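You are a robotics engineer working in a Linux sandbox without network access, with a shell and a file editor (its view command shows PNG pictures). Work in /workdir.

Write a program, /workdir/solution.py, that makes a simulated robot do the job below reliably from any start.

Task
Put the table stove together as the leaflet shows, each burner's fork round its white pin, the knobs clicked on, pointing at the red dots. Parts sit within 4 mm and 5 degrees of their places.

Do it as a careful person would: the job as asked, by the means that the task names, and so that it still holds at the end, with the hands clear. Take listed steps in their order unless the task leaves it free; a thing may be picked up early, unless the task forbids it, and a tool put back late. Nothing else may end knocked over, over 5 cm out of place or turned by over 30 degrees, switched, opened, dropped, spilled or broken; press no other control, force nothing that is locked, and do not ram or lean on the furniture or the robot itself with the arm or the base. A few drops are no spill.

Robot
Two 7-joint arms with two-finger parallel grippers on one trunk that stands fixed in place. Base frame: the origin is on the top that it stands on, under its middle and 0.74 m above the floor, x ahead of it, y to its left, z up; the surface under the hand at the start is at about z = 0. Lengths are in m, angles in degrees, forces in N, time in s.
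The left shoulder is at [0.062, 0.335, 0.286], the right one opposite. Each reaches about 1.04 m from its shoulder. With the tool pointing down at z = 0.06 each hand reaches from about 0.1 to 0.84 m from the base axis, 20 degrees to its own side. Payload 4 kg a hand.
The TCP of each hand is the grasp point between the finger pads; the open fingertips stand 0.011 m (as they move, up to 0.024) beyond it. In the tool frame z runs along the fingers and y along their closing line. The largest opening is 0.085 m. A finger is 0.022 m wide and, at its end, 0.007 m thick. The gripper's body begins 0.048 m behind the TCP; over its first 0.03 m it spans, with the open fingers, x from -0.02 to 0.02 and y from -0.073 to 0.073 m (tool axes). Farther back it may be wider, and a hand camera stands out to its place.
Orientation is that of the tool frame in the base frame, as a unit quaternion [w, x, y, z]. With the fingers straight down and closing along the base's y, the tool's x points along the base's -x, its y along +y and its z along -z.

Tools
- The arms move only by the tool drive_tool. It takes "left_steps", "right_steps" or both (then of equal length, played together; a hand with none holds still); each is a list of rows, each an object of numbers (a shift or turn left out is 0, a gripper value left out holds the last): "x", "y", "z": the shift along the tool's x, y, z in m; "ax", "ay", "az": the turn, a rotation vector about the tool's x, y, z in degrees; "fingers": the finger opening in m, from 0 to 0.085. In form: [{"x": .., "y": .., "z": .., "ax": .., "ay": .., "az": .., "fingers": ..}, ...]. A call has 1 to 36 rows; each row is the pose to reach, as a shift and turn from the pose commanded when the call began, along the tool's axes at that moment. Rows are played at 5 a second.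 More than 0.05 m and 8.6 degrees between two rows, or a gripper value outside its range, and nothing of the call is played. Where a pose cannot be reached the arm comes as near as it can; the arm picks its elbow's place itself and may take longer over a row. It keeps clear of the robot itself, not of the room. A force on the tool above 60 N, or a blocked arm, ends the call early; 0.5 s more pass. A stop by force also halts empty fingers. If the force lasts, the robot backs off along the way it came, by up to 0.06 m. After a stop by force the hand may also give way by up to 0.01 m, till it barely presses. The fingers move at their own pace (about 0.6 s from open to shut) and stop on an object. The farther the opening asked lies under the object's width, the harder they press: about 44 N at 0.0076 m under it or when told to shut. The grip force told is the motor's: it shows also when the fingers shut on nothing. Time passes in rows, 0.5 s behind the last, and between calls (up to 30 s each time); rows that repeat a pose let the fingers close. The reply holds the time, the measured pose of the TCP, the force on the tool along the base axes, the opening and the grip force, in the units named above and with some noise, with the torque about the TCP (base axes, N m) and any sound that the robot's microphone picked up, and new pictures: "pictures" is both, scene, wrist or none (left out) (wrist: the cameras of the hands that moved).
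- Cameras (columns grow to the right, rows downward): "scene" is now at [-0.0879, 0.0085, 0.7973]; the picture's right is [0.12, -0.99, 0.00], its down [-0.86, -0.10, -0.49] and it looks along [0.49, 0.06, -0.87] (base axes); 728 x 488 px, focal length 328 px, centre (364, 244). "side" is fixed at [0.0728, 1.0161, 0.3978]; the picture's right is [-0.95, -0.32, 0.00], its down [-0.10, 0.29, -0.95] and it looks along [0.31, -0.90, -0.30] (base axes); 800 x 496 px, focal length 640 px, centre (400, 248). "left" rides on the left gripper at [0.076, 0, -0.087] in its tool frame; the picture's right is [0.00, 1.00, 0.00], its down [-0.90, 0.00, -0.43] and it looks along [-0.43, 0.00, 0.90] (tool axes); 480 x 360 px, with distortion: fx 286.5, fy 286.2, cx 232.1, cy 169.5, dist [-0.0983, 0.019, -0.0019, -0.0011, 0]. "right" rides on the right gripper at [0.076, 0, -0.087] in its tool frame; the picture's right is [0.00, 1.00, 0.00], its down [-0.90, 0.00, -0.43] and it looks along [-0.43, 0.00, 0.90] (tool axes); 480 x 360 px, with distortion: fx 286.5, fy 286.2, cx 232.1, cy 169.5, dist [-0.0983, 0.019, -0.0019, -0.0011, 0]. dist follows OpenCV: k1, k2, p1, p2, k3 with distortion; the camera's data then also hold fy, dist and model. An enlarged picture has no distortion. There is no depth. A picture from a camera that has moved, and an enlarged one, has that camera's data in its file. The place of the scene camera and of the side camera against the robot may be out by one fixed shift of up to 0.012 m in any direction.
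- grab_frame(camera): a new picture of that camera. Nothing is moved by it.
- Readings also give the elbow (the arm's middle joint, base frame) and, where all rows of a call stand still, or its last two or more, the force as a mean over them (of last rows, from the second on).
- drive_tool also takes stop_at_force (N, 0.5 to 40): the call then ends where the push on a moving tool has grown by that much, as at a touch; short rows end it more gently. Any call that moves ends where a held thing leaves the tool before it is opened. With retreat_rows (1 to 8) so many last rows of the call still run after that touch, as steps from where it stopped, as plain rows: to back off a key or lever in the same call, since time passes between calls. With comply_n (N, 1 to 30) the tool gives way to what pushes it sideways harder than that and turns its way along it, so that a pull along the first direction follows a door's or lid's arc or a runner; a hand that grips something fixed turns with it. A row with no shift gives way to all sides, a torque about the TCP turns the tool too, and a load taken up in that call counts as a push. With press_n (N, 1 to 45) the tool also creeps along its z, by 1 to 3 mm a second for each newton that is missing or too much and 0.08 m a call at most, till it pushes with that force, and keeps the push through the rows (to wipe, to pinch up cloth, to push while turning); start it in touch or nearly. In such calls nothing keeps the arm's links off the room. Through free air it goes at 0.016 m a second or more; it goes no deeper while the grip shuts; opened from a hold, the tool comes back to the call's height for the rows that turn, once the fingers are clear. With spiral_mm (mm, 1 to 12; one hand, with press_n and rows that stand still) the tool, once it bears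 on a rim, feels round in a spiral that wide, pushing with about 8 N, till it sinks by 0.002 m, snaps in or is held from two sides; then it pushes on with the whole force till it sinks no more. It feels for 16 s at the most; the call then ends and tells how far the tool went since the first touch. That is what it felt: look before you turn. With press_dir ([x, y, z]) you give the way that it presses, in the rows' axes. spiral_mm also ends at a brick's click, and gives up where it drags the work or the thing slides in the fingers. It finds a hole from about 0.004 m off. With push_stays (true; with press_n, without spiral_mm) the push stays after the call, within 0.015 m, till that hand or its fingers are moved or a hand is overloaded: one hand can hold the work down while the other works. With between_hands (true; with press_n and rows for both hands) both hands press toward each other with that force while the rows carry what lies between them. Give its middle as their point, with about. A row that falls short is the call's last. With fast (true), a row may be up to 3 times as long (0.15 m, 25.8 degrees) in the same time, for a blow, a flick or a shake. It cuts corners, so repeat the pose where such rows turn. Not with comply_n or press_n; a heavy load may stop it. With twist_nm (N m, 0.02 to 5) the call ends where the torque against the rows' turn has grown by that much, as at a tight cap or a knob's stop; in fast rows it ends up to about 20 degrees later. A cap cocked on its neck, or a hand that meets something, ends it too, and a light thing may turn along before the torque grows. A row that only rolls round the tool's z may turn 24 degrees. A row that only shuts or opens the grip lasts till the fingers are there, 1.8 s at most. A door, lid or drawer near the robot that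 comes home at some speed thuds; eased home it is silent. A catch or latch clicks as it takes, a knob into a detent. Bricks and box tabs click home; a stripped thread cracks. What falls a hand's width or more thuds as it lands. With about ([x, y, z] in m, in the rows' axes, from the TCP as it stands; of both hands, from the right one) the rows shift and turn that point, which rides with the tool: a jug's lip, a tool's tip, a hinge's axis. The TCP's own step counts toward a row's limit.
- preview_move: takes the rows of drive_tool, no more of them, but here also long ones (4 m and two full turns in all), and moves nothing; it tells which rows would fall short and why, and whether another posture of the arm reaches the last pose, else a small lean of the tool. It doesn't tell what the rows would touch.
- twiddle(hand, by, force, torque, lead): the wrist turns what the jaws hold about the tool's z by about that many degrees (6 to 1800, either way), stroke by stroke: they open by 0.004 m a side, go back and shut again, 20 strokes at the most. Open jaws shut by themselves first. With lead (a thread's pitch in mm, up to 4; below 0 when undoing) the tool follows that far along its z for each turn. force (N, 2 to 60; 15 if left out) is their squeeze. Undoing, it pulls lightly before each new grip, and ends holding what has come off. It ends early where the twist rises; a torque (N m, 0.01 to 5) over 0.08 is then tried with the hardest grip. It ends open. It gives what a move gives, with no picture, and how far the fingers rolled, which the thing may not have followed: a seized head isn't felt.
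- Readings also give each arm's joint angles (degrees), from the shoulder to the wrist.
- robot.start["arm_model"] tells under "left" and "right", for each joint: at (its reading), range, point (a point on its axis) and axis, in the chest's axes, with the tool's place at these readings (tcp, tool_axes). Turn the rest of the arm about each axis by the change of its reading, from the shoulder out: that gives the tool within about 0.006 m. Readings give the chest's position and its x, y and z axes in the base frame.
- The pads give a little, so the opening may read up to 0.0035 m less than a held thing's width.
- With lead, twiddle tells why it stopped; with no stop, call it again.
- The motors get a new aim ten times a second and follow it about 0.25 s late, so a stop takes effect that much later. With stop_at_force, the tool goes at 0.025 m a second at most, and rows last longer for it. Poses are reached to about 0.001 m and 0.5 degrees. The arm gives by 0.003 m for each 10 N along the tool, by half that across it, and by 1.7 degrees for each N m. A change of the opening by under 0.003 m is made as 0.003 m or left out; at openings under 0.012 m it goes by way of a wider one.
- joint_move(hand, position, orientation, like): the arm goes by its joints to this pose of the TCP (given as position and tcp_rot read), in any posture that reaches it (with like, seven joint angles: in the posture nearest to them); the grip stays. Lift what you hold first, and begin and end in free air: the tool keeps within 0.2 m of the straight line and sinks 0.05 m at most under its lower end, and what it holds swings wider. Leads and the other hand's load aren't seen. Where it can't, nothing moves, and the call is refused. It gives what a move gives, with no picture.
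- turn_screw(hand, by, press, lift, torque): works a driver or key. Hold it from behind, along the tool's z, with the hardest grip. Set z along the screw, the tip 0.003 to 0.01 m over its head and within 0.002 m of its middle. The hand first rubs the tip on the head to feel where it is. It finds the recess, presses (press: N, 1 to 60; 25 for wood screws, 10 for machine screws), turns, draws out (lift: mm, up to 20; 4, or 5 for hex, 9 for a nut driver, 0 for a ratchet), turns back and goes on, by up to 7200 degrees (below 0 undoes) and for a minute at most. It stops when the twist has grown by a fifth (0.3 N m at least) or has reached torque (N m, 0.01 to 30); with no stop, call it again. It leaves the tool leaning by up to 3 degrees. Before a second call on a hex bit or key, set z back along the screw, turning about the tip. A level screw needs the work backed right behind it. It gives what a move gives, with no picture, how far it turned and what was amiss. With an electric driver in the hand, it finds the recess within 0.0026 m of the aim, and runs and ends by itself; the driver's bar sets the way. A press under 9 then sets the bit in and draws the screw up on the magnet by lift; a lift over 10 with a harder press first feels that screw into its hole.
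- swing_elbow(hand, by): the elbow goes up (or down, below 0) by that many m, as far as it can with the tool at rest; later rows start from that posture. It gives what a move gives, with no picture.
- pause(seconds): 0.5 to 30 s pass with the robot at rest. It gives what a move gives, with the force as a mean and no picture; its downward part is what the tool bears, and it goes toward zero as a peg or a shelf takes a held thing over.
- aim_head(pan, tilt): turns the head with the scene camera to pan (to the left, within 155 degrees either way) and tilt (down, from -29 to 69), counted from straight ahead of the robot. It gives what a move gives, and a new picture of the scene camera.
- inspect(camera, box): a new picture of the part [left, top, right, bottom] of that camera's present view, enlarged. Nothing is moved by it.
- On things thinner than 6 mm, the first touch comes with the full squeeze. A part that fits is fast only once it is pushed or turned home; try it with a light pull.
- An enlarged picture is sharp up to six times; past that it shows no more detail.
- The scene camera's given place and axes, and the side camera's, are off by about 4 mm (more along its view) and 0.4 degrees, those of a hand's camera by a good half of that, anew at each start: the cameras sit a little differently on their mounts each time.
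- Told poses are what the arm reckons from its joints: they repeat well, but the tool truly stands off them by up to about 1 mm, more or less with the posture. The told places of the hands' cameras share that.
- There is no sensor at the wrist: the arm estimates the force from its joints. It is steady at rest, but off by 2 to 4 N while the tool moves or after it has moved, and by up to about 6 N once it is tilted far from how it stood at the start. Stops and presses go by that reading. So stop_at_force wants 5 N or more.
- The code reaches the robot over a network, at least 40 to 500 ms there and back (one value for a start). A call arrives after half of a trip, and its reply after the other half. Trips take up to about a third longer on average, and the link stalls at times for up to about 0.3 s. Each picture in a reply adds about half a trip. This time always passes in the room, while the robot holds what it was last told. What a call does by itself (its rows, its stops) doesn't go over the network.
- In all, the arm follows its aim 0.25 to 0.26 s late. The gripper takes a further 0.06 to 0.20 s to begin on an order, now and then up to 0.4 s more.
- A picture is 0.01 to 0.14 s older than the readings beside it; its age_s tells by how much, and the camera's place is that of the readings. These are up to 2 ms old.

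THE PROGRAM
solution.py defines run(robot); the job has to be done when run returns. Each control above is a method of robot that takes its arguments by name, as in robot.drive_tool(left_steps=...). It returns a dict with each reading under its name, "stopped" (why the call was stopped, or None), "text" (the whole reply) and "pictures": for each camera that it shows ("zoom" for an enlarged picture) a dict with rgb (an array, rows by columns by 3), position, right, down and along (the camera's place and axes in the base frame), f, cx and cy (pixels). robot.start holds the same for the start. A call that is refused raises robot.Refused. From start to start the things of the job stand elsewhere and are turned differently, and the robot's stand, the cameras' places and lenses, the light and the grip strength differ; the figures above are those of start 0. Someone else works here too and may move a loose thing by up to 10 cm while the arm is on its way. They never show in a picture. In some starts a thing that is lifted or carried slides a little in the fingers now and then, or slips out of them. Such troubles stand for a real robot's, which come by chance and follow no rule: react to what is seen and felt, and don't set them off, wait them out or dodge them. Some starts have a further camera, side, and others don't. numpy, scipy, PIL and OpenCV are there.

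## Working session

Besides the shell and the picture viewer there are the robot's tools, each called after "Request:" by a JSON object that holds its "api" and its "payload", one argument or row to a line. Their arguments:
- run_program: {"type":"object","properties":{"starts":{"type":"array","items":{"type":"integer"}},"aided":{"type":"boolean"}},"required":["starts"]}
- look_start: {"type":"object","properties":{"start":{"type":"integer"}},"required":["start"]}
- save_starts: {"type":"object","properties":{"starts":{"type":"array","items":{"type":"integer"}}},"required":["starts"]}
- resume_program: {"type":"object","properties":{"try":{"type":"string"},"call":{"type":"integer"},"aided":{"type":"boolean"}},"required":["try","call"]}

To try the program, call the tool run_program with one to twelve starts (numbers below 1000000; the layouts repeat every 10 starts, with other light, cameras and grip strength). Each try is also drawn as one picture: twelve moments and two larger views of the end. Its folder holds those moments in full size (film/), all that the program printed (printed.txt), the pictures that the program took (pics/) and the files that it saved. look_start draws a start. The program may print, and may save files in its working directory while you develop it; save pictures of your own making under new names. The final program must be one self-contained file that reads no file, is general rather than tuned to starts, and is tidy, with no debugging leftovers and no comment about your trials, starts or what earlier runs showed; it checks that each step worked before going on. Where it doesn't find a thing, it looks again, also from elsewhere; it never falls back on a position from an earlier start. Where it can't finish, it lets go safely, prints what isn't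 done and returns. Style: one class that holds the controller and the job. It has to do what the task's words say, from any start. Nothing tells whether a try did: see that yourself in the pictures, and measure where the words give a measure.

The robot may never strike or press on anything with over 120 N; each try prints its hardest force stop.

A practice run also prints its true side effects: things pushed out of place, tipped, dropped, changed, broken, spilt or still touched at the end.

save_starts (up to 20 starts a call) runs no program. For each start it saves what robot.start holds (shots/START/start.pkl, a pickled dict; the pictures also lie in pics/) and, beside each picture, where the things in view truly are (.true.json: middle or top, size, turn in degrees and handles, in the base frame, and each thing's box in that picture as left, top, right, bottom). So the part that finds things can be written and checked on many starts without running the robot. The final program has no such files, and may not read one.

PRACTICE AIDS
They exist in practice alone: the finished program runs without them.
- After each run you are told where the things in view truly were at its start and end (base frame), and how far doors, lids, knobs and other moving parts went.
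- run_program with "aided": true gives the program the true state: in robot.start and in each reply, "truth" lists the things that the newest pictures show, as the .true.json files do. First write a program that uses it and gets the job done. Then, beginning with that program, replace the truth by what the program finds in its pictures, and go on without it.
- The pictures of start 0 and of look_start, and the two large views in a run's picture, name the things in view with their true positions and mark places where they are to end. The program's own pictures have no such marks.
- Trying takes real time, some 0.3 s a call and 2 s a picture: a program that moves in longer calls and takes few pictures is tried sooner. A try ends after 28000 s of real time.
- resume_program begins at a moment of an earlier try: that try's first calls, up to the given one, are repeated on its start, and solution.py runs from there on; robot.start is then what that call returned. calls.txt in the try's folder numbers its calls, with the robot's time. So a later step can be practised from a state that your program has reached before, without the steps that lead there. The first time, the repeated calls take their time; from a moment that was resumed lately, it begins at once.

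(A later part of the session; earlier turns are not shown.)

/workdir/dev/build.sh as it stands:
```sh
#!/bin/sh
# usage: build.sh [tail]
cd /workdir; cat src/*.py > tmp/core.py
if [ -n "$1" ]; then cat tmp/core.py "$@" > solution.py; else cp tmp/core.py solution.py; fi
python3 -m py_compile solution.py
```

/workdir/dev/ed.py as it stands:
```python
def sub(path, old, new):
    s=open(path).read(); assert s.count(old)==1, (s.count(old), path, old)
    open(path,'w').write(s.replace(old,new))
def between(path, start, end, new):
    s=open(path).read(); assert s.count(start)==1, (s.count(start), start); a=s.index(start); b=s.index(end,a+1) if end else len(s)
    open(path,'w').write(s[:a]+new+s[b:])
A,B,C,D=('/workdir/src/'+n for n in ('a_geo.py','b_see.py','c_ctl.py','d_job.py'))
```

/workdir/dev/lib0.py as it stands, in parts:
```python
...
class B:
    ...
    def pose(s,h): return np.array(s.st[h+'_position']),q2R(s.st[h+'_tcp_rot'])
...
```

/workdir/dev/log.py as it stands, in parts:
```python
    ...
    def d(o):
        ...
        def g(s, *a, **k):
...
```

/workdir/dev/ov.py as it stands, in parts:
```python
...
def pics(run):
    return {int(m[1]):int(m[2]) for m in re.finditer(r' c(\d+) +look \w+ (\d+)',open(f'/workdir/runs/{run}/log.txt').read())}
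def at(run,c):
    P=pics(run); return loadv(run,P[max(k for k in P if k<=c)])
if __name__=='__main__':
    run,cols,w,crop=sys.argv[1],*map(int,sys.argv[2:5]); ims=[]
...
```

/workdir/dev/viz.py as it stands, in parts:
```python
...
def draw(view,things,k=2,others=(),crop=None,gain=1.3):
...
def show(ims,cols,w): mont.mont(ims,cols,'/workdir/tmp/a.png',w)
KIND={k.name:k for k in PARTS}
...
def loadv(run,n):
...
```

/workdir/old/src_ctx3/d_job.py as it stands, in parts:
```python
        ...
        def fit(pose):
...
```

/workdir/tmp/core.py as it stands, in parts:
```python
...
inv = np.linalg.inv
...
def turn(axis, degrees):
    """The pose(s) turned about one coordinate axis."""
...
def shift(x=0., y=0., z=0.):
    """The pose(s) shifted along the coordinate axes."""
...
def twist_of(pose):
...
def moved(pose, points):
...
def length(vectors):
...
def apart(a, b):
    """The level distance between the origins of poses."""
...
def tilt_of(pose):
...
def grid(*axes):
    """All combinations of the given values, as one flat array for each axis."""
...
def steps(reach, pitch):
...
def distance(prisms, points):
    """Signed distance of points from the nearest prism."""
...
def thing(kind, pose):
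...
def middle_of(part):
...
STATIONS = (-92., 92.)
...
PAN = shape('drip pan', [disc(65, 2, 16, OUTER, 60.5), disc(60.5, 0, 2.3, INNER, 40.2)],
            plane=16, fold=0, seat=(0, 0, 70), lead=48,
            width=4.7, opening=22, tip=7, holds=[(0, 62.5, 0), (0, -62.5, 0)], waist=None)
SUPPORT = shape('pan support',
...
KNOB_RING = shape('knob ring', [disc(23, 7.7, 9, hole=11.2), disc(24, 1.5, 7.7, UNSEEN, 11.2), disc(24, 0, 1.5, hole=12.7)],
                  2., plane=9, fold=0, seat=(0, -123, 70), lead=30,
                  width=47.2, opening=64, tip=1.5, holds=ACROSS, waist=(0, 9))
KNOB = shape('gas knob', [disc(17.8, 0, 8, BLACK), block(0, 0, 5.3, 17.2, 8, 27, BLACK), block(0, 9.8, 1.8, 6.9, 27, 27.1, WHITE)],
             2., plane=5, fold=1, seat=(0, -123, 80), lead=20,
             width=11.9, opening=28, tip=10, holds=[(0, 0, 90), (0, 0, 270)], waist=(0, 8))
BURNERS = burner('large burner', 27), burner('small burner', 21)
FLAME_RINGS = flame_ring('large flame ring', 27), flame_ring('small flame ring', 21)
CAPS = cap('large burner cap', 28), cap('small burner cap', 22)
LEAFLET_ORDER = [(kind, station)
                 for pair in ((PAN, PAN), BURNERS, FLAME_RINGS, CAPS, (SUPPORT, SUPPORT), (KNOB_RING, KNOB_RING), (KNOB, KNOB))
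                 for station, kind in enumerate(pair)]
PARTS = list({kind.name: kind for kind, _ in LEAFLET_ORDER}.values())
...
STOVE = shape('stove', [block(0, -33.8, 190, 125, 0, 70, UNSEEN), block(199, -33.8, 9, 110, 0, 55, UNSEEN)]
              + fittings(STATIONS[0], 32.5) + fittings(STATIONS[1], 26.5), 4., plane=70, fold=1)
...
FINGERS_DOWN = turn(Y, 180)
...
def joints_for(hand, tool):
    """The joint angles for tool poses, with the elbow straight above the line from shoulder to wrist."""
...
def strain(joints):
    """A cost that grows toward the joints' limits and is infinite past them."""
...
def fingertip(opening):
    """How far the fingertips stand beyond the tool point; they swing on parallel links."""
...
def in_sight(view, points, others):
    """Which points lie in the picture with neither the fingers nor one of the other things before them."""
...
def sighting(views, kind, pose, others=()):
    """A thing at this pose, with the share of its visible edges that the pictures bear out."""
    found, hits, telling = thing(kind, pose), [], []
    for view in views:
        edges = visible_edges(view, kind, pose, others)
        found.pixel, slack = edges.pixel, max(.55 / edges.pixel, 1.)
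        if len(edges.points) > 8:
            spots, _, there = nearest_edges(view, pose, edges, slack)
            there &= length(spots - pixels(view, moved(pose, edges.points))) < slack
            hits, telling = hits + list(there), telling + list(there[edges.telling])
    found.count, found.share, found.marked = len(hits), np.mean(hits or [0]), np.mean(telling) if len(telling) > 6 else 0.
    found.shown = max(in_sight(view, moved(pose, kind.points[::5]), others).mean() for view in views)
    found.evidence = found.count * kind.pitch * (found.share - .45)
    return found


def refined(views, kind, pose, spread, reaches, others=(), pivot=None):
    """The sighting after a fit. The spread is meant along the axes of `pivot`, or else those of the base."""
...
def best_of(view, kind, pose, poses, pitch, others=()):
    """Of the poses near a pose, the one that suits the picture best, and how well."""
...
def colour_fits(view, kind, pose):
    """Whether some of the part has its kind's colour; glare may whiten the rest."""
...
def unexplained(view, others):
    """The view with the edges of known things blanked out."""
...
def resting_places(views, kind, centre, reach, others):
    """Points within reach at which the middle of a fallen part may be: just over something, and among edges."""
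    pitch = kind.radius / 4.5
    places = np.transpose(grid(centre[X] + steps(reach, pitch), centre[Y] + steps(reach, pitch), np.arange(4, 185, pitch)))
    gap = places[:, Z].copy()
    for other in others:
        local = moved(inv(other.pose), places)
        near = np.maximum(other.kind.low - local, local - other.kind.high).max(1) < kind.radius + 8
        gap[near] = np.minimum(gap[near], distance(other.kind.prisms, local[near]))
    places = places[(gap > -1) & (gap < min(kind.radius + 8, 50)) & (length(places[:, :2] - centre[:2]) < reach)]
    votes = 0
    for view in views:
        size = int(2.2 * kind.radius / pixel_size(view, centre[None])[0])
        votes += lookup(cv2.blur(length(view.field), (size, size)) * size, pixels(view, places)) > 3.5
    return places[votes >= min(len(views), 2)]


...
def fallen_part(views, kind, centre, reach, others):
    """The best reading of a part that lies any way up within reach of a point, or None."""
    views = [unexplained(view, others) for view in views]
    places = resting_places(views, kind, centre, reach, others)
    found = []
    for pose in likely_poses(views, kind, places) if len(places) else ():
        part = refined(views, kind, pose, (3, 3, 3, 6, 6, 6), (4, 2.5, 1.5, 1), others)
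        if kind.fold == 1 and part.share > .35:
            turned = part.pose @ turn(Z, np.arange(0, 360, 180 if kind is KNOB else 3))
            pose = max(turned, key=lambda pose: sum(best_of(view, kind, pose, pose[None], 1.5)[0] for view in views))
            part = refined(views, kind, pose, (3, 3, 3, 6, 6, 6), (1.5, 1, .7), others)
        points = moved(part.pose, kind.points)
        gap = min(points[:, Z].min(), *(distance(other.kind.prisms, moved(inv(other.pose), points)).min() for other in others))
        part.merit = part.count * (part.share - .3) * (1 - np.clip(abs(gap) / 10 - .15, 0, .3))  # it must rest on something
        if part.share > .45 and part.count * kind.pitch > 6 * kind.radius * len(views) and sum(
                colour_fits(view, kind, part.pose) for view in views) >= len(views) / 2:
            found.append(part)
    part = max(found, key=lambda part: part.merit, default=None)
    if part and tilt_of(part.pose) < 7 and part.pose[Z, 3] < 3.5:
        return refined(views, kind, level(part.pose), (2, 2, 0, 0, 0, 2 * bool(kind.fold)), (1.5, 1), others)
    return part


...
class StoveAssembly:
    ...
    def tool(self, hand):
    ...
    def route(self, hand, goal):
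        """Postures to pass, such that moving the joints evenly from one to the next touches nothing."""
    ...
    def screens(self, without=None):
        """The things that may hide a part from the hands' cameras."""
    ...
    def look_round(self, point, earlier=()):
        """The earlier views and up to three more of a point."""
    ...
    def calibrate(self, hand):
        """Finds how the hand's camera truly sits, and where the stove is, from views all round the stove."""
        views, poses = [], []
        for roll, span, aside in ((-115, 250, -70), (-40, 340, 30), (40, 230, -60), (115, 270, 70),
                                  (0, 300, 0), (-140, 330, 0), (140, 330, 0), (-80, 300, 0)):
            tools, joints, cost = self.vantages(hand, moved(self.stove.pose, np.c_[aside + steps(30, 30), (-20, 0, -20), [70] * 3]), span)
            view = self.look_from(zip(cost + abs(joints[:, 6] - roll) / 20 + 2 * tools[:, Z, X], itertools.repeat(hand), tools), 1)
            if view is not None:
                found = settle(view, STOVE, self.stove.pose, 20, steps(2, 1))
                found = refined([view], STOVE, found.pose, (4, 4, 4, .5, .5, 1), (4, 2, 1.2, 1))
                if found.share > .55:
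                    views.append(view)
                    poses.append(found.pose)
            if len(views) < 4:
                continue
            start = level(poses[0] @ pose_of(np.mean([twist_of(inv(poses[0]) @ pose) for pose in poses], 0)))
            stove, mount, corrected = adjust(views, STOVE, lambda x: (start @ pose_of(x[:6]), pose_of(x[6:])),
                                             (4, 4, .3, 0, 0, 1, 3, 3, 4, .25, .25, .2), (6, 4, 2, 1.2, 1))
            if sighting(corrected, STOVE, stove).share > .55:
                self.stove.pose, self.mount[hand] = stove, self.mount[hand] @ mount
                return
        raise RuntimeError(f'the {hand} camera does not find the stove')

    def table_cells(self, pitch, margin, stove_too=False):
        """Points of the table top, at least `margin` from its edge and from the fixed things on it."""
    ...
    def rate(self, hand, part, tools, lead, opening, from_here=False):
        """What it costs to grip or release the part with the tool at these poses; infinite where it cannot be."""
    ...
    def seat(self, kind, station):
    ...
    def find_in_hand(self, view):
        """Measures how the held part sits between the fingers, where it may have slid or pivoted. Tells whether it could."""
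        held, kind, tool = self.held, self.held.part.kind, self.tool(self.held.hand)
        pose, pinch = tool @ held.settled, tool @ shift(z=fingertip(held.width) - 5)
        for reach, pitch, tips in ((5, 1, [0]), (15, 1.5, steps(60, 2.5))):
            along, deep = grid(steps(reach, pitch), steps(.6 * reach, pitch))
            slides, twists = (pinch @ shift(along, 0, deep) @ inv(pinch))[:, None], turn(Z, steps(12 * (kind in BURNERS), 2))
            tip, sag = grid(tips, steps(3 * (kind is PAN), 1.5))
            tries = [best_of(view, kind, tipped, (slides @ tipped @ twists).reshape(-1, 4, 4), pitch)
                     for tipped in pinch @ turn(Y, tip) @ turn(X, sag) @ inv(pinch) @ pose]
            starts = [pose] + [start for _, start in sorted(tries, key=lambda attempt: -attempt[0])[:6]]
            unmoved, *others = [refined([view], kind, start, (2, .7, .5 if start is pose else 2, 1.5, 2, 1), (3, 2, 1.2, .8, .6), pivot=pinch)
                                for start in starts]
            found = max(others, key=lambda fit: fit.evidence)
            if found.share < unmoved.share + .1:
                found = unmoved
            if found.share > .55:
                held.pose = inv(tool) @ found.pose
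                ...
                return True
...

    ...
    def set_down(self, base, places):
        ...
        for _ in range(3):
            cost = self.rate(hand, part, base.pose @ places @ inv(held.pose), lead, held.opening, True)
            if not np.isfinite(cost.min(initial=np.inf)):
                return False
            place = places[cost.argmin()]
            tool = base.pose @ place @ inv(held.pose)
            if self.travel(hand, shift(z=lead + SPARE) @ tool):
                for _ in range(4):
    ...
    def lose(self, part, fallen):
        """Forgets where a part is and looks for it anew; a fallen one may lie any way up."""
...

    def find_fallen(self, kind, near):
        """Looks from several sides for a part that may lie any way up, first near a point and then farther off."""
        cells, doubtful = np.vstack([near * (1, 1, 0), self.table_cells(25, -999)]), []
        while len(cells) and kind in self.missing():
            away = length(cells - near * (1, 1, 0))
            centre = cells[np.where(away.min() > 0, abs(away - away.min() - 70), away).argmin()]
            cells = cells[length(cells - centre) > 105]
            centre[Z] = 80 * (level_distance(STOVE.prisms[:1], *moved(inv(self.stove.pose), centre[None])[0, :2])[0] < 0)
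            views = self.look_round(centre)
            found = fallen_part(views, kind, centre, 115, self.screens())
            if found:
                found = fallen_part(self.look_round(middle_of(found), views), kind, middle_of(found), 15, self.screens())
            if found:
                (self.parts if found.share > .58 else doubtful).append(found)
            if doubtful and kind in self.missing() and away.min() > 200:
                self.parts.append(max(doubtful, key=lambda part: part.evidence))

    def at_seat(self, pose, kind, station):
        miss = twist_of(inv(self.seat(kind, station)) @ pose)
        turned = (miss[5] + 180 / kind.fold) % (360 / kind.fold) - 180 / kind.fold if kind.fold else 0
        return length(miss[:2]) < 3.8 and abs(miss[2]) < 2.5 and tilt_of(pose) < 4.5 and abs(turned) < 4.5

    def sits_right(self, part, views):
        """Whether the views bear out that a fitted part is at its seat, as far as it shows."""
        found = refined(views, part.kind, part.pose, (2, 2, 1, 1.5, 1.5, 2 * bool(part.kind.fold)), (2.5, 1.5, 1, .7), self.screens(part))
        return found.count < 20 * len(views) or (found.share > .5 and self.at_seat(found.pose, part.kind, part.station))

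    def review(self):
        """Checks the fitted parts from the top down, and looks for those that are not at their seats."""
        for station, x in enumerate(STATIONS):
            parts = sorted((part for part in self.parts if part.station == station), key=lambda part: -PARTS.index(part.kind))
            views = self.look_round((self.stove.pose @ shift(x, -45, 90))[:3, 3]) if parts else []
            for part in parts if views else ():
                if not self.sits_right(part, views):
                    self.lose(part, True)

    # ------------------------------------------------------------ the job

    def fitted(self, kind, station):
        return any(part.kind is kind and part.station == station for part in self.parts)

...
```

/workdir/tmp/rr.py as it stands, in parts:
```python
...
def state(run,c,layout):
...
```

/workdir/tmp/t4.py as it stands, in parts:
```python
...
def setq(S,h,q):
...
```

```bash
cd /workdir; cat > tmp/ih4.py <<'EOF'
import sys; sys.path.insert(0,'/workdir/dev')
from ov import *
ims=[]
for run,n in (('017_start20',34),('017_start20',35),('017_start20',36),('017_start20',38),('017_start36',23)):
    S,v=loadv(run,n); kind=S.held.part.kind; tool=S.d['tool']; pose=tool@S.held.pose; pinch=tool@shift(z=fingertip(kind.width)-5)
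    R=[]; t0=time.time()
    for tip in steps(60,6):
        f=refined([v],kind,pinch@turn(Y,tip)@inv(pinch)@pose,(5,.7,4,4,5,1),(8,6,4,3,2,1.2,.8,.6),pivot=pinch); R.append(f)
    print(n,f'{time.time()-t0:.1f}s')
    R.sort(key=lambda f:-f.evidence)
    for f in R[:3]: print('  ',f'{f.share:.2f}',f.count,twist_of(inv(pinch)@f.pose@inv(pose)@pinch))
    ims.append(draw(v,R[:1],3))
show(ims,3,640)
EOF
OMP_NUM_THREADS=1 python3 tmp/ih4.py
```

```text
34 1.0s
   0.38 96 [ 2.9 -0.5 -5.   0.1 10.4  0.2]
   0.34 100 [ 3.9  0.7  1.9  1.  -2.7  0.1]
   0.25 69 [-3.2 -0.1 -2.2  0.1 47.6  0.1]
35 0.9s
   0.34 70 [ 1.4 -0.   1.1  5.6 60.5  2.4]
   0.33 67 [-3.4  0.  -1.3  0.7 47.7  0.2]
   0.36 96 [ 1.9  0.5 -6.6 -1.9  7.9  0.1]
36 0.8s
   0.35 97 [ 5.5 -0.7 -3.4  1.6 13.6  0.5]
   0.33 98 [ 3.2  0.2 -4.1 -0.7  9.9  0.1]
   0.31 102 [ 4.3  0.2  1.7 -1.1 -4.2  0.3]
38 0.8s
   0.37 99 [ 5.1 -0.4 -2.2 -0.9 16.2  0.1]
   0.38 143 [-2.6 -1.1 -0.9 -2.9 33.6 -0.8]
   0.22 50 [-2.2 -0.  -1.7  1.3 52.1  0.6]
23 0.8s
   0.54 98 [ 1.  -0.  -0.9 -3.5  0.4 -0.1]
   0.53 98 [ 0.8 -0.1 -0.6 -3.4  0.3  0. ]
   0.38 82 [ 0.4 -0.3 -3.7  0.1 -5.7 -0. ]
```

```bash
cd /workdir; cat > tmp/ih4.py <<'EOF'
import sys; sys.path.insert(0,'/workdir/dev')
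from ov import *
ims=[]
for run,n in (('017_start20',34),('017_start20',35),('017_start20',36),('017_start20',38),('017_start36',23)):
    S,v=loadv(run,n); kind=S.held.part.kind; tool=S.d['tool']; pose=tool@S.held.pose; pinch=tool@shift(z=fingertip(kind.width)-5)
    t0=time.time(); reach,pitch=12,1.5; along, deep = grid(steps(reach, pitch), steps(.6 * reach, pitch)); slides=pinch @ shift(along, 0, deep) @ inv(pinch)
    tip,sag=grid(steps(45,2.5),steps(9,1.5))
    tries=[best_of(v,kind,t,slides@t,pitch) for t in pinch@turn(Y,tip)@turn(X,sag)@inv(pinch)@pose]
    R=[refined([v],kind,p,(3,.7,3,3,3,1),(3,2,1.2,.8,.6),pivot=pinch) for s,p in sorted(tries,key=lambda t:-t[0])[:6]]
    print(n,f'{time.time()-t0:.1f}s')
    R.sort(key=lambda f:-f.evidence)
    for f in R[:3]: print('  ',f'{f.share:.2f}',f.count,twist_of(inv(pinch)@f.pose@inv(pose)@pinch))
    ims.append(draw(v,R[:1],3))
show(ims,3,640)
EOF
OMP_NUM_THREADS=1 python3 tmp/ih4.py
```

```text
34 3.8s
   0.68 174 [ 2.8 -0.1  3.6 -7.7 18.6  0.8]
   0.72 109 [ 1.9  0.1  2.9 -8.3 18.2  1.5]
   0.66 109 [ 2.5 -0.   3.3 -7.8 18.4  1.1]
35 3.7s
   0.75 109 [ 2.1  0.5  2.9 -8.  18.1  1.7]
   0.72 108 [ 3.   0.4  3.1 -7.6 18.2  0.9]
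   0.70 108 [ 2.6  0.4  3.1 -7.5 18.3  1.3]
36 3.6s
   0.80 109 [ 3.4  0.4  3.6 -7.5 18.3  1. ]
   0.78 109 [ 3.4  0.4  3.5 -7.5 18.3  1. ]
   0.76 109 [ 3.1  0.5  3.3 -7.6 18.3  1.3]
38 3.7s
   0.82 107 [ 2.9 -0.1  3.  -6.5 18.6  0.9]
   0.80 107 [ 3.4  0.   2.9 -5.8 19.   0.8]
   0.59 174 [ 2.7 -0.2  4.5 -6.3 19.8  1.5]
23 3.7s
   0.60 93 [ 1.1  0.1 -2.2 -3.9 -0.2 -0.1]
   0.60 93 [ 1.   0.1 -2.  -3.8 -0.3 -0.1]
   0.60 94 [ 0.7 -0.  -1.3 -3.5 -0.3  0.1]
```

```bash
cd /workdir; cat > tmp/e4.py <<'EOF'
import sys; sys.path.insert(0,'dev')
from ed import *
sub(D,"for reach, pitch, tips in ((5, 1, [0]), (15, 1.5, steps(60, 2.5))):","for reach, pitch, tips, sags in ((5, 1, 0, 4.5), (13.5, 1.5, 55, 9)):")
sub(D,"tip, sag = grid(tips, steps(3 * (kind is PAN), 1.5))","tip, sag = grid(steps(tips, 2.5), steps(sags * (kind is PAN), 1.5))")
between(D,"            starts = [pose] + [start for","            if found.share < unmoved.share","""            reaches = 3, 2, 1.2, .8, .6
            unmoved = refined([view], kind, pose, (2, .7, .5, 1.5, 2, 1), reaches, pivot=pinch)
            found = max((refined([view], kind, start, (3, .7, 2, 2, 3, 1), reaches, pivot=pinch)
                         for _, start in sorted(tries, key=lambda attempt: -attempt[0])[:6]), key=lambda fit: fit.evidence)
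""")
sub(D,"""            if found.share > .55:
                held.pose""","""            if found.share > .5:
                held.pose""")
sub(A,"width=4.7, opening=22, tip=7,","width=4.7, opening=22, tip=5.3,")
EOF
python3 tmp/e4.py; dev/build.sh dev/log.py; OMP_NUM_THREADS=1 python3 tmp/ih.py 017_start20 017_start36 2>&1 | tail -20; grep -n -E "sits_right|review|look_at|fallen_part|look (left|right)" runs/017_start40/log.txt | tail -40 | cut -c1-210
```

```text
start20 24 drip pan True jump 0.71 [-0.3  0.   1.7] prev-old [-0.3 -0.8  3.4] 2 2 0s
start20 34 drip pan True jump 0.69 [-1.5  1.1 -0.5] prev-old [-7.4  2.  10.9] 20 20 6s
start20 37 drip pan True jump 0.77 [-0.8  1.2  0.4] prev-old [-7.6  1.7  8.9] 20 20 0s
start20 39 drip pan True jump 0.75 [-1.6  1.2  0.3] prev-old [-7.2  1.1  6.6] 20 20 0s
drip pan 13 [-0.7 -0.   0.6  7.6] [0.5 0.6 0.4 1.3] [1.7 1.2 1.7 9.7] 5.353535353535354
burner 7 [-0.5 -0.1  0.1  8.1] [0.3 0.3 0.3 0.3] [1.  0.6 0.6 8.6] 7.59493670886076
flame ring 6 [ 0.1 -0.5 -0.1  8.9] [0.8 0.3 0.4 0.5] [1.3 0.8 0.6 9.8] 8.157894736842104
burner cap 7 [-0.8 -0.5 -0.2  8.4] [0.4 0.5 0.2 0.7] [1.5 1.2 0.4 9.6] 7.317073170731707
pan support 6 [-0.2 -0.4  0.6  9.3] [0.4 0.4 0.3 0.3] [1.  1.2 1.  9.8] 8.922155688622755
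knob ring 13 [-0.7 -0.6  0.2  8. ] [0.8 0.3 0.6 0.5] [2.2 0.9 1.4 9. ] 7.241379310344827
789:1024 c560    look_at array(3,) [view]  -> view 
792:1030 c568     look left 141
793:1030 c568    look_at array(3,) [view,view]  -> view 
794:1056 c568    fallen_part 3 large burner cap [388. 120.  80.] 115 -> None None
796:1065 c573     look left 142
797:1065 c573    look_at array(3,) []  -> view 
799:1071 c578     look left 143
800:1071 c578    look_at array(3,) [view]  -> view 
803:1078 c586     look right 144
804:1078 c586    look_at array(3,) [view,view]  -> view 
805:1097 c586    fallen_part 3 large burner cap [ 262. -255.    0.] 115 -> None None
807:1105 c591     look right 145
808:1105 c591    look_at array(3,) []  -> view 
810:1110 c596     look right 146
811:1110 c596    look_at array(3,) [view]  -> view 
813:1113 c601     look right 147
814:1113 c601    look_at array(3,) [view,view]  -> view 
815:1142 c601    fallen_part 3 large burner cap [ 388. -205.    0.] 115 -> None None
818:1154 c607     look right 148
819:1154 c607    look_at array(3,) []  -> view 
824:1155 c607    look_at array(3,) [view]  -> None 
829:1155 c607    look_at array(3,) [view]  -> None 
830:1166 c607    fallen_part 1 large burner cap [-62. -80.   0.] 115 -> large burner cap<6.2 -34.7 78.1 y5.6 t59.5>s0.65n81 T121 E[-219.8  -62.5  -45.9] tt0/121 OFF
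832:1174 c613     look right 149
833:1174 c613    look_at array(3,) [view]  -> view 
838:1183 c623     look left 150
839:1183 c623    look_at array(3,) [view,view]  -> view 
841:1187 c628     look left 151
842:1187 c628    look_at array(3,) [view,view,view]  -> view 
843:1207 c628    fallen_part 4 large burner cap [  6. -41.  74.] 15 -> None None
845:1216 c633     look left 152
846:1216 c633    look_at array(3,) []  -> view 
848:1220 c638     look left 153
849:1220 c638    look_at array(3,) [view]  -> view 
851:1224 c643     look left 154
852:1224 c643    look_at array(3,) [view,view]  -> view 
853:1242 c643    fallen_part 3 large burner cap [438. 245.   0.] 115 -> None None
854:1242 c643    look_at array(3,) []  -> None 
855:1242 c643    look_at array(3,) []  -> None 
856:1242 c643    look_at array(3,) []  -> None 
```

```bash
cd /workdir; for r in 017_start40 017_start44 017_start21 017_start36 017_start20; do echo == $r; grep -E "sits_right.*(view,view|False)|> lose" runs/$r/log.txt | sed -E 's/<[^>]*>s[0-9.]+n[0-9]+ \[/ [/' | cut -c1-150; done
```

```text
== 017_start40
 488 c326    > lose gas knob<390.5 -452.0 0.0 y49.4 t0.0>s0.91n90 False
 617 c429  sits_right gas knob [view,view,view]  -> True gas knob<239.2 -99.6 80.3 y5.2 t0.8>s0.66n319
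 618 c429  sits_right knob ring [view,view,view]  -> True knob ring<239.6 -99.5 71.4 y-128.6 t2.1>s0.56n170
 618 c429  sits_right pan support [view,view,view]  -> True pan support<225.7 22.0 71.5 y96.5 t0.2>s0.65n788
 618 c429  sits_right large burner cap [view,view,view]  -> False large burner cap<225.6 21.2 113.5 y-83.6 t0.7>s0.46n189
 618 c429  > lose large burner cap<226.1 22.4 112.4 y-83.6 t0.0>s0.84n70 True
== 017_start44
 418 c365  sits_right gas knob [view,view,view]  -> True gas knob<207.2 -2.0 80.4 y-24.9 t0.9>s0.80n332
 419 c365  sits_right knob ring [view,view,view]  -> True knob ring<207.4 -3.1 69.8 y-129.6 t1.7>s0.68n159
 419 c365  sits_right pan support [view,view,view]  -> True pan support<259.1 109.7 70.9 y65.4 t0.2>s0.82n782
 419 c365  sits_right large burner cap [view,view,view]  -> True large burner cap<258.4 109.5 113.1 y-84.5 t0.2>s0.75n182
 419 c365  sits_right large flame ring [view,view,view]  -> True large flame ring<257.9 110.0 100.0 y-99.5 t0.0>s0.00n0
 420 c365  sits_right large burner [view,view,view]  -> True large burner<258.0 110.4 76.8 y-23.7 t1.0>s0.69n131
 420 c365  sits_right drip pan [view,view,view]  -> True drip pan<258.1 108.5 70.7 y50.5 t0.4>s0.84n286
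 434 c384  sits_right gas knob [view,view,view]  -> True gas knob<374.0 -78.3 80.0 y-24.6 t0.8>s0.77n310
 434 c384  sits_right knob ring [view,view,view]  -> True knob ring<373.6 -78.5 71.0 y50.5 t3.4>s0.66n170
 435 c384  sits_right pan support [view,view,view]  -> True pan support<426.7 32.5 70.8 y-24.4 t0.1>s0.82n780
 435 c384  sits_right small burner cap [view,view,view]  -> True small burner cap<425.7 33.9 113.2 y50.4 t0.7>s0.66n158
 435 c384  sits_right small flame ring [view,view,view]  -> True small flame ring<425.3 33.6 100.0 y65.5 t0.0>s0.00n0
 435 c384  sits_right small burner [view,view,view]  -> True small burner<425.5 33.8 76.6 y-22.9 t0.2>s0.68n129
 435 c384  sits_right drip pan [view,view,view]  -> True drip pan<425.9 33.0 70.7 y5.5 t0.5>s0.74n330
== 017_start21
 371 c256    > lose knob ring<652.4 -673.0 0.0 y0.0 t0.0>s0.93n107 True
 493 c303    sits_right pan support [view,view,view]  -> True pan support<376.1 -160.8 71.0 y93.1 t0.2>s0.79n785
 493 c303    sits_right large burner cap [view,view,view]  -> True large burner cap<376.7 -161.2 113.4 y-57.0 t0.7>s0.73n182
 493 c303    sits_right large flame ring [view,view,view]  -> True large flame ring<376.5 -162.3 100.0 y-27.0 t0.0>s0.00n0
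 493 c303    sits_right large burner [view,view,view]  -> True large burner<376.7 -162.4 77.1 y-87.2 t1.5>s0.73n113
 493 c303    sits_right drip pan [view,view,view]  -> True drip pan<376.3 -161.1 70.9 y123.0 t0.5>s0.79n296
 505 c318    sits_right pan support [view,view,view]  -> True pan support<386.7 -345.2 70.9 y3.0 t0.3>s0.88n774
 506 c318    sits_right small burner cap [view,view,view]  -> True small burner cap<386.0 -344.5 113.1 y48.0 t0.2>s0.72n156
 506 c318    sits_right small flame ring [view,view,view]  -> True small flame ring<386.3 -346.1 100.0 y78.0 t0.0>s0.00n0
 506 c318    sits_right small burner [view,view,view]  -> True small burner<385.2 -344.6 77.0 y-87.3 t0.7>s0.76n106
 506 c318    sits_right drip pan [view,view,view]  -> True drip pan<385.6 -345.1 71.0 y-42.0 t0.3>s0.86n325
 562 c360    > lose knob ring<582.4 -672.6 0.0 y20.0 t0.0>s0.84n107 True
 681 c406    sits_right knob ring [view,view,view]  -> True knob ring<252.3 -167.9 71.4 y-27.0 t1.0>s0.85n304
 681 c406    sits_right pan support [view,view,view]  -> True pan support<376.0 -160.9 71.2 y93.1 t0.2>s0.87n764
 681 c406    sits_right large burner cap [view,view,view]  -> True large burner cap<376.7 -161.4 113.4 y-57.0 t0.4>s0.86n185
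 681 c406    sits_right large flame ring [view,view,view]  -> True large flame ring<376.8 -161.6 100.0 y-27.0 t0.0>s0.00n0
 681 c406    sits_right large burner [view,view,view]  -> True large burner<376.0 -161.8 77.3 y-84.6 t0.3>s0.66n98
 681 c406    sits_right drip pan [view,view,view]  -> True drip pan<376.2 -161.1 71.1 y123.0 t0.5>s0.84n292
 696 c421    sits_right pan support [view,view,view]  -> True pan support<386.3 -345.3 71.1 y3.0 t0.3>s0.87n776
 696 c421    sits_right small burner cap [view,view,view]  -> True small burner cap<385.7 -344.6 113.2 y48.0 t0.1>s0.69n157
 696 c421    sits_right small flame ring [view,view,view]  -> True small flame ring<386.3 -345.3 100.0 y78.0 t0.0>s0.00n0
 696 c421    sits_right small burner [view,view,view]  -> True small burner<384.8 -344.7 77.2 y-87.2 t0.7>s0.76n109
 696 c421    sits_right drip pan [view,view,view]  -> True drip pan<385.2 -345.2 71.1 y-42.0 t0.4>s0.84n328
 728 c439    > lose knob ring<617.4 -672.8 0.0 y40.0 t0.0>s0.98n107 True
 840 c485    sits_right knob ring [view,view,view]  -> True knob ring<252.1 -167.7 70.8 y-27.0 t0.3>s0.84n305
 841 c485    sits_right pan support [view,view,view]  -> True pan support<376.1 -160.8 70.8 y93.1 t0.3>s0.83n763
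 841 c485    sits_right large burner cap [view,view,view]  -> True large burner cap<376.9 -161.2 113.1 y-57.0 t0.6>s0.74n185
 841 c485    sits_right large flame ring [view,view,view]  -> True large flame ring<376.8 -161.6 100.0 y-27.0 t0.0>s0.00n0
 841 c485    sits_right large burner [view,view,view]  -> True large burner<376.4 -161.8 76.9 y-84.8 t1.1>s0.70n103
 842 c485    sits_right drip pan [view,view,view]  -> True drip pan<376.3 -161.0 70.8 y123.0 t0.5>s0.81n292
 855 c500    sits_right pan support [view,view,view]  -> True pan support<386.4 -345.4 71.2 y2.9 t0.3>s0.85n775
 855 c500    sits_right small burner cap [view,view,view]  -> True small burner cap<385.8 -344.7 113.3 y48.0 t0.1>s0.69n157
 855 c500    sits_right small flame ring [view,view,view]  -> True small flame ring<386.3 -345.3 100.0 y78.0 t0.0>s0.00n0
 855 c500    sits_right small burner [view,view,view]  -> True small burner<385.3 -344.6 77.3 y-87.6 t0.6>s0.73n110
 855 c500    sits_right drip pan [view,view,view]  -> True drip pan<385.3 -345.3 71.2 y-42.0 t0.4>s0.80n327
1008 c626  sits_right gas knob [view,view,view]  -> True gas knob<253.5 -168.0 80.5 y-87.0 t0.6>s0.76n332
1009 c626  sits_right knob ring [view,view,view]  -> True knob ring<251.9 -168.6 70.1 y-27.1 t2.2>s0.69n157
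1009 c626  sits_right pan support [view,view,view]  -> True pan support<376.1 -161.0 70.9 y93.1 t0.1>s0.92n759
1009 c626  sits_right large burner cap [view,view,view]  -> True large burner cap<376.9 -161.5 113.1 y-57.1 t0.3>s0.75n188
1009 c626  sits_right large flame ring [view,view,view]  -> True large flame ring<377.1 -161.6 100.0 y-27.1 t0.0>s0.00n0
1009 c626  sits_right large burner [view,view,view]  -> True large burner<376.5 -161.4 77.0 y-87.7 t0.9>s0.72n130
1009 c626  sits_right drip pan [view,view,view]  -> True drip pan<376.3 -161.2 70.8 y122.9 t0.3>s0.88n300
1024 c641  sits_right gas knob [view,view,view]  -> True gas knob<262.6 -351.3 80.4 y-87.3 t0.6>s0.79n327
1024 c641  sits_right knob ring [view,view,view]  -> True knob ring<262.5 -351.9 71.8 y-132.1 t0.6>s0.72n168
1024 c641  sits_right pan support [view,view,view]  -> True pan support<386.5 -345.3 71.0 y2.9 t0.2>s0.89n761
1024 c641  sits_right small burner cap [view,view,view]  -> True small burner cap<386.1 -344.5 113.3 y47.9 t0.6>s0.84n146
1024 c641  sits_right small flame ring [view,view,view]  -> True small flame ring<386.3 -345.4 100.0 y77.9 t0.0>s0.00n0
1024 c641  sits_right small burner [view,view,view]  -> True small burner<385.6 -345.1 77.0 y-87.5 t1.5>s0.77n114
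1025 c641  sits_right drip pan [view,view,view]  -> True drip pan<385.4 -345.3 71.1 y-42.1 t0.7>s0.84n304
== 017_start36
 566 c316    > lose knob ring<200.0 42.5 0.0 y0.0 t0.0>s0.74n107 True
1012 c483    sits_right pan support [view,view,view]  -> True pan support<355.7 -177.4 70.3 y86.9 t0.0>s0.84n760
1012 c483    sits_right large burner cap [view,view,view]  -> True large burner cap<356.9 -176.9 112.4 y-47.8 t0.1>s0.66n185
1012 c483    sits_right large flame ring [view,view,view]  -> True large flame ring<355.5 -177.1 100.0 y42.2 t0.0>s0.00n0
1012 c483    sits_right large burner [view,view,view]  -> True large burner<358.1 -177.1 76.4 y-92.3 t2.4>s0.59n128
1013 c483    sits_right drip pan [view,view,view]  -> True drip pan<356.8 -177.8 70.4 y-47.8 t0.2>s0.86n303
1028 c498    sits_right pan support [view,view,view]  -> True pan support<347.9 -361.5 70.9 y-2.7 t0.1>s0.82n787
1028 c498    sits_right small burner cap [view,view,view]  -> True small burner cap<347.2 -361.5 113.0 y72.2 t0.7>s0.74n156
1028 c498    sits_right small flame ring [view,view,view]  -> True small flame ring<346.4 -360.8 100.0 y57.2 t0.0>s0.00n0
1028 c498    sits_right small burner [view,view,view]  -> True small burner<348.2 -361.2 77.4 y-92.5 t1.3>s0.63n115
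1028 c498    sits_right drip pan [view,view,view]  -> True drip pan<347.3 -360.9 70.9 y42.2 t0.3>s0.74n339
1082 c538    > lose knob ring<480.0 -692.5 0.0 y-80.0 t0.0>s0.83n107 True
1589 c751    sits_right knob ring [view,view,view]  -> True knob ring<233.2 -172.3 70.8 y72.3 t0.9>s0.80n302
1590 c751    sits_right pan support [view,view,view]  -> True pan support<355.8 -177.6 70.9 y87.2 t0.1>s0.77n760
1590 c751    sits_right large burner cap [view,view,view]  -> True large burner cap<357.0 -177.1 113.3 y-47.7 t0.1>s0.75n184
1590 c751    sits_right large flame ring [view,view,view]  -> True large flame ring<355.6 -177.8 100.0 y42.3 t0.0>s0.00n0
1590 c751    sits_right large burner [view,view,view]  -> True large burner<356.9 -177.5 77.4 y-95.2 t0.4>s0.57n96
1591 c751    sits_right drip pan [view,view,view]  -> True drip pan<356.6 -177.9 71.5 y-47.7 t0.8>s0.73n300
1606 c766    sits_right pan support [view,view,view]  -> True pan support<347.9 -361.5 70.7 y-2.8 t0.1>s0.83n763
1606 c766    sits_right small burner cap [view,view,view]  -> True small burner cap<347.3 -361.3 113.1 y72.3 t0.2>s0.69n146
1606 c766    sits_right small flame ring [view,view,view]  -> True small flame ring<346.9 -361.6 100.0 y57.3 t0.0>s0.00n0
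1606 c766    sits_right small burner [view,view,view]  -> True small burner<346.6 -361.8 77.0 y-93.3 t0.9>s0.66n128
1606 c766    sits_right drip pan [view,view,view]  -> True drip pan<347.2 -360.9 70.9 y42.3 t0.3>s0.75n308
1630 c777    > lose knob ring<783.1 -690.1 17.9 y-89.0 t83.2>s0.60n656 True
== 017_start20
 380 c163    > lose drip pan<205.0 300.0 25.7 y-22.3 t25.0>s0.97n120 True
```

```bash
cd /workdir; cat > tmp/sr.py <<'EOF'
import sys; sys.path.insert(0,'/workdir/dev')
from ov import *
import core
def prep(S):
    S.held=None; S.screens=lambda without=None:[S.stove]+[p for p in S.parts if p is not without]
def fit(S,part,V):
    f=refined(V, part.kind, part.pose, (2, 2, 1, 1.5, 1.5, 2 * bool(part.kind.fold)), (2.5, 1.5, 1, .7), S.screens(part)); m=twist_of(inv(part.pose)@f.pose)
    return f"{part.kind.name.split()[-1][:4]}:{f.share:.2f}/{f.count}{'' if S.at_seat(f.pose,part.kind,part.station) else '!'+str(m)}"
if sys.argv[1]=='m':
  for run,c,st in (('017_start40',429,0),('017_start44',365,0),('017_start44',384,1),('017_start21',303,0),('017_start21',318,1),('017_start36',483,0),('017_start36',498,1),('017_start36',751,0)):
    P=pics(run); n=P[max(k for k in P if k<=c)]; L=[loadv(run,k) for k in (n-2,n-1,n)]; S=L[-1][0]; V=[v for _,v in L]; prep(S)
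    print(run[-2:],c,' '.join(fit(S,p,V) for p in S.parts if p.station==st))
    neg=[]
    for k in (KNOB_RING,KNOB):
        if not S.fitted(k,st): t=thing(k,S.seat(k,st)); t.station=st; neg.append(fit(S,t,V))
    print('     neg',*neg)
else:
  for run in sys.argv[2:]:
    log=open(f'/workdir/runs/{run}/log.txt').read(); pos=[];neg=[]
    for m in re.finditer(r'look \w+ (\d+)\n[^\n]*sits_right ([a-z ]+)<[^\n]*\[view\] ',log):
        S,v=loadv(run,int(m[1])); prep(S); k=KIND[m[2]]; part=min((p for p in S.parts if p.kind is k and p.station is not None),key=lambda p:apart(p.pose,S.d['tool']))
        pos.append(fit(S,part,[v]))
        nxt=[kk for kk,st in LEAFLET_ORDER if st==part.station]; i=nxt.index(k)+1
        if i<7: t=thing(nxt[i],S.seat(nxt[i],part.station)); t.station=part.station; neg.append(fit(S,t,[v]))
    print(run,'pos',*pos); print('    neg',*neg)
EOF
OMP_NUM_THREADS=1 python3 tmp/sr.py m;  OMP_NUM_THREADS=1 python3 tmp/sr.py s 017_start40 017_start44 017_start21 017_start36
```

```text
40 429 supp:0.80/786 pan:0.77/298 burn:0.68/120 ring:0.63/173 ring:0.00/0 cap:0.56/190 knob:0.69/316
     neg
44 365 supp:0.89/783 pan:0.86/286 burn:0.77/126 ring:0.00/0 knob:0.80/342 ring:0.80/162 cap:0.75/183
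     neg
44 384 burn:0.72/131 knob:0.84/308 ring:0.00/0 ring:0.72/170 pan:0.83/329 cap:0.76/158 supp:0.91/781
     neg
21 303 burn:0.77/111 ring:0.00/0 cap:0.85/183 supp:0.93/760 pan:0.88/294
     neg ring:0.14/303 knob:0.06/322
21 318 supp:0.91/774 pan:0.90/325 ring:0.00/0 cap:0.74/156 burn:0.84/106
     neg ring:0.16/314 knob:0.08/318
36 483 supp:0.91/761 pan:0.84/304 cap:0.76/185 ring:0.00/0 burn:0.64/129
     neg ring:0.16/300 knob:0.10/319
36 498 pan:0.77/336 burn:0.64/117 ring:0.00/0 cap:0.79/156 supp:0.86/785
     neg ring:0.12/308 knob:0.11/313
36 751 supp:0.78/762 pan:0.78/299 cap:0.77/184 ring:0.00/0 burn:0.56/94 ring:0.81/301
     neg knob:0.11/333
017_start40 pos pan:0.84/137 pan:0.77/139 burn:0.76/186 burn:0.66/151 ring:0.85/123 ring:0.92/92 cap:0.94/70 cap:0.93/55 supp:0.87/222 supp:0.92/198 ring:0.79/107 ring:0.70/107 knob:0.72/98 knob:0.71/98
    neg burn:0.18/168 burn:0.23/152 ring:0.30/123 ring:0.28/92 cap:0.41/70 cap:0.55/55 supp:0.17/282 supp:0.08/243 ring:0.27/88![ 0.4  3.9 -0.7 -0.8  0.1  0. ] ring:0.00/0 knob:0.23/103 knob:0.20/90
017_start44 pos pan:0.92/139 pan:0.85/138 burn:0.86/182 burn:0.83/158 ring:0.89/123 ring:0.87/92 cap:0.93/70 cap:0.89/55 supp:0.94/219 supp:0.93/198 ring:0.95/107 ring:0.79/107 knob:0.77/97 knob:0.84/104
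    neg burn:0.18/185 burn:0.25/152 ring:0.24/123 ring:0.42/92 cap:0.59/70 cap:0.36/55 supp:0.20/277![ 1.6  4.1 -1.2  0.9 -1.8 -0.6] supp:0.07/281 ring:0.22/90 ring:0.17/107 knob:0.19/105 knob:0.28/104
017_start21 pos pan:0.84/135 pan:0.91/139 burn:0.74/186 burn:0.80/161 ring:0.93/123 ring:0.97/92 cap:0.94/70 cap:0.95/55 supp:0.95/197 supp:0.97/198 ring:0.70/107 ring:0.69/107 knob:0.90/108 knob:0.79/108
    neg burn:0.17/175 burn:0.25/153 ring:0.46/123 ring:0.61/92 cap:0.61/70 cap:0.47/55 supp:0.06/252 supp:0.10/268 ring:0.15/105 ring:0.24/98 knob:0.20/106 knob:0.28/87
017_start36 pos pan:0.71/138 pan:0.69/140 burn:0.69/186 burn:0.70/161 ring:0.99/123 ring:0.95/92 cap:0.84/70 cap:0.89/55 supp:0.94/197 supp:0.91/197 ring:0.71/104
    neg burn:0.16/186 burn:0.23/153 ring:0.40/123 ring:0.28/92 cap:0.59/70 cap:0.40/55 supp:0.07/280 supp:0.08/275 ring:0.10/102 ring:0.15/104 knob:0.30/110
```

```bash
cd /workdir; cat > tmp/e5.py <<'EOF'
import sys; sys.path.insert(0,'dev')
from ed import *
between(D,'    def find_fallen(','    # ------------------------------------------------------------ the job','''    def find_fallen(self, kind, near):
        """Looks from several sides for a part that may lie any way up, first near a point and then farther off."""
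        cells, readings = self.table_cells(25, 30, stove_too=True), []
        for count in itertools.count():
            away = length(cells[:, :2] - near[:2])
            centre = cells[abs(away - away.min() - 70 * bool(count)).argmin()]
            cells = cells[length(cells - centre) > 105]
            on_stove = distance(STOVE.prisms, moved(inv(self.stove.pose), centre[None]))[0] < 10
            views = self.look_round(centre + (0, 0, 80 * on_stove))
            found = fallen_part(views, kind, centre, 115, self.screens())
            if found:
                found = fallen_part(self.look_round(middle_of(found), views), kind, middle_of(found), 15, self.screens())
            readings += filter(None, [found])
            if (found and found.share > .6) or (readings and count >= 4) or not len(cells):
                self.parts += sorted(readings, key=lambda part: part.share)[-1:]
                return

    def at_seat(self, pose, kind, station):
        miss = twist_of(inv(self.seat(kind, station)) @ pose)
        turned = (miss[5] + 180 / kind.fold) % (360 / kind.fold) - 180 / kind.fold if kind.fold else 0
        return length(miss[:2]) < 3.8 and abs(miss[2]) < 2.8 and tilt_of(pose) < 5 and abs(turned) < (8 if kind in BURNERS else 5)

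    def sits_right(self, part, views):
        """Whether the views bear out that a fitted part is at its seat, as far as it shows."""
        kind = part.kind
        found = refined(views, kind, part.pose, (2, 2, 1, 1, 1, 2 * bool(kind.fold)), (2.5, 1.5, 1, .7), self.screens(part))
        if found.count <= 20 * len(views):
            return True
        coloured = kind not in CAPS + FLAME_RINGS or sum(colour_fits(view, kind, found.pose) for view in views) >= len(views) / 2
        return found.share > .4 and coloured and self.at_seat(found.pose, kind, part.station)

    def review(self):
        """Checks the fitted parts from the top down, and looks for those that are not at their seats."""
        for station, x in enumerate(STATIONS):
            parts = sorted((part for part in self.parts if part.station == station), key=lambda part: -PARTS.index(part.kind))
            views = self.look_round((self.stove.pose @ shift(x, -45, 90))[:3, 3]) if parts else []
            for part in parts:
                if not self.sits_right(part, views) and not self.sits_right(part, self.look_round(middle_of(part))):
                    self.lose(part, True)

''')
sub(B,'''    views = [unexplained(view, others) for view in views]
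    places = resting_places(views, kind, centre, reach, others)
''','''    if len(views) < 2:
        return None
    views = [unexplained(view, others) for view in views]
    places = resting_places(views, kind, centre, reach, others)
''')
sub(B,"return places[votes >= min(len(views), 2)]","return places[votes >= 2]")
sub(B,"found.shown = max(in_sight(view, moved(pose, kind.points[::5]), others).mean() for view in views)","found.shown = max((in_sight(view, moved(pose, kind.points[::5]), others).mean() for view in views), default=0)")
sub(D,'''            cost = self.rate(hand, part, base.pose @ places @ inv(held.pose), lead, held.opening, True)
''','''            tools = base.pose @ places @ inv(held.pose)
            cost = self.rate(hand, part, tools, lead, held.opening, True) + apart(tools, self.stove.pose) / 300
''')
sub(D,'''            place = places[cost.argmin()]
            tool = base.pose @ place @ inv(held.pose)
''','''            place, tool = places[cost.argmin()], tools[cost.argmin()]
''')
EOF
python3 tmp/e5.py; dev/build.sh dev/log.py; grep -n -E "travel.*False" runs/017_start21/log.txt runs/017_start36/log.txt runs/017_start22/log.txt runs/017_start40/log.txt runs/017_start20/log.txt| cut -c6-200 | awk 'NR%3==1' | head -40
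```

```text
017_start21/log.txt:442: 345 c248    travel right <253.5 -168.7 153.2 y33.0 t0.9>  -> False err[ 392.5 -530.1  -39.6] 63.1 q[-32  65  -1  33   1  83  -3] F[-0.3, -1.0, -1.1] w48.0
017_start21/log.txt:577: 541 c352    travel right <262.3 -351.5 153.2 y-12.0 t7.6>  -> False err[ 391.6 -321.4  -39. ] 112.8 q[-33  63  -2  38  10  80  89] F[-0.8, -1.4, -1.2] w47.6
017_start21/log.txt:672: 707 c431    travel right <263.9 -352.5 154.3 y-147.2 t8.6>  -> False err[ 318.  -319.4  -39.8] 105.9 q[-33  47   0  72  -1  53   9] F[0.1, -0.3, -0.8] w47.2
017_start36/log.txt:475: 499 c296    travel right <232.8 -172.5 155.3 y162.3 t9.0>  -> False err[107.  348.9 -40.4] 87.4 q[ 59  42   2  83   1  47 -16] F[-0.3, -1.7, -2.4] w47.2
017_start36/log.txt:499: 541 c308     travel right <337.4 6.0 131.1 y34.9 t7.0>  -> False err[-106.9 -173.9   20.1] 83.1 q[ 53   6  -1 136 -11  40 109] F[-0.2, -0.1, -1.2] w46.8
017_start36/log.txt:704:1059 c529    travel right <224.5 -355.4 155.5 y-32.7 t15.8>  -> False err[ 338.2 -438.5  -40.2] 92.8 q[-36  61  -1  44 -16  74 -92] F[1.0, -0.2, -1.5] w48.0
017_start40/log.txt:727: 709 c461     travel left <95.6 39.4 199.0 y-60.0 t10.0>  -> False err[-89.   87.5 -25. ] 149.9 q[-100   -2  -19  138   14   44   81] F[-0.9, -1.4, 1.2] w84.8
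017_start40/log.txt:820:1154 c607     travel right <-126.4 -80.3 173.9 y180.0 t10.0>  -> False err[119.1 -31.8  25. ] 150.2 q[ 88  -7   6 136  13  45 116] F[0.4, 2.2, -0.6] w84.8
017_start40/log.txt:823:1155 c607     travel right <-94.2 -135.5 173.9 y-120.0 t10.0>  -> False err[86.9 23.4 25. ] 90.2 q[ 88  -7   6 136  13  45 116] F[0.4, 2.2, -0.6] w84.8
017_start40/log.txt:827:1155 c607     travel right <-117.7 -112.2 198.9 y-150.0 t10.0>  -> False err[110.4   0.1  -0. ] 120.2 q[ 88  -7   6 136  13  45 116] F[0.4, 2.2, -0.6] w84.8
017_start40/log.txt:835:1174 c613     travel right <-25.5 -97.0 273.0 y-120.0 t10.0>  -> False err[87.2 88.1  0.2] 149.7 q[ 80   8   2 105   8  73  50] F[0.1, 0.2, 0.8] w84.8
```

```bash
cd /workdir; cat > tmp/rr2.py <<'EOF'
from rr import *
for run,c,lay,h,q,G,lean in (('017_start21',247,1,'right',[-32,65,-1,33,1,83,-3],(253.5,-168.7,153.2,33),0),
  ('017_start21',351,1,'right',[-33,63,-2,38,10,80,89],(262.3,-351.5,153.2,-12),8),
  ('017_start21',430,1,'right',[-33,47,0,72,-1,53,9],(263.9,-352.5,154.3,-147.2),8),
  ('017_start36',295,6,'right',[59,42,2,83,1,47,-16],(232.8,-172.5,155.3,162.3),8),
  ('017_start36',528,6,'right',[-36,61,-1,44,-16,74,-92],(224.5,-355.4,155.5,-32.7),16)):
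  W,S=state(run,c,lay); setq(W,h,np.array(q,float)); W.state[h+'_grip_width']=.048
  for sg in (1,-1):
    T=shift(*G[:3])@turn(Z,G[3]-180)@FINGERS_DOWN@turn(Y,sg*lean); g=joints_for(h,T); t0=time.time(); r=W.route(h,g)
    print(run,c,g.round(),strain(g),None if r is None else [x.round().astype(int).tolist() for x in r],round(time.time()-t0,1))
EOF
cd tmp; OMP_NUM_THREADS=1 python3 rr2.py
```

```text
017_start21 247 [ 40.   7.   0. 133.   0.  40.   7.] 0.0005441576446398418 [[4, 31, 0, 78, 0, 72, 2], [40, -3, 0, 122, 0, 61, 7], [40, 7, 0, 133, 0, 40, 7]] 0.4
017_start21 247 [ 40.   7.   0. 133.   0.  40.   7.] 0.0005441576446398418 [[4, 31, 0, 78, 0, 72, 2], [40, -3, 0, 122, 0, 61, 7], [40, 7, 0, 133, 0, 40, 7]] 0.3
017_start21 351 [ -4.  -5.  -0. 146.  -2.  31.   9.] inf [[-4, -11, 0, 141, -2, 43, 9], [-4, -5, 0, 146, -2, 31, 9]] 0.2
017_start21 351 [ -7.   7.  -0. 134.   1.  47.   4.] 0.0002083194983598223 [[-7, 1, 0, 130, 1, 57, 4], [-7, 7, 0, 134, 1, 47, 4]] 0.2
017_start21 430 [  0.   6.   0. 135.  -6.  46. 152.] 0.5749790140745283 [[-33, 44, 0, 69, -1, 58, 9], [0, 0, 0, 130, -5, 56, 151], [0, 6, 0, 135, -6, 46, 152]] 0.3
017_start21 430 [-15.  -3.  -0. 144.  11.  34. 123.] inf [[-15, -9, 0, 139, 8, 45, 126], [-15, -3, 0, 144, 11, 34, 123]] 0.2
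017_start36 295 [  34.    8.    0.  132.    9.   45. -135.] 0.21292072615373037 [[60, 22, 0, 101, 3, 50, -17], [34, 8, 0, 132, 9, 45, -135]] 0.1
017_start36 295 [  52.    2.    0.  139.  -13.   37. -100.] 0.16481098336182506 [[52, 2, 0, 139, -13, 37, -100]] 0.0
017_start36 528 [ 13. -15.   0. 155. -22.  31.  64.] inf [[13, -28, 0, 139, -13, 58, 51], [13, -15, 0, 155, -22, 31, 64]] 0.3
017_start36 528 [-17.   8.  -0. 135.   5.  53.  12.] 0.0016898103650405574 [[-17, 2, 0, 130, 5, 63, 13], [-17, 8, 0, 135, 5, 53, 12]] 0.2
```

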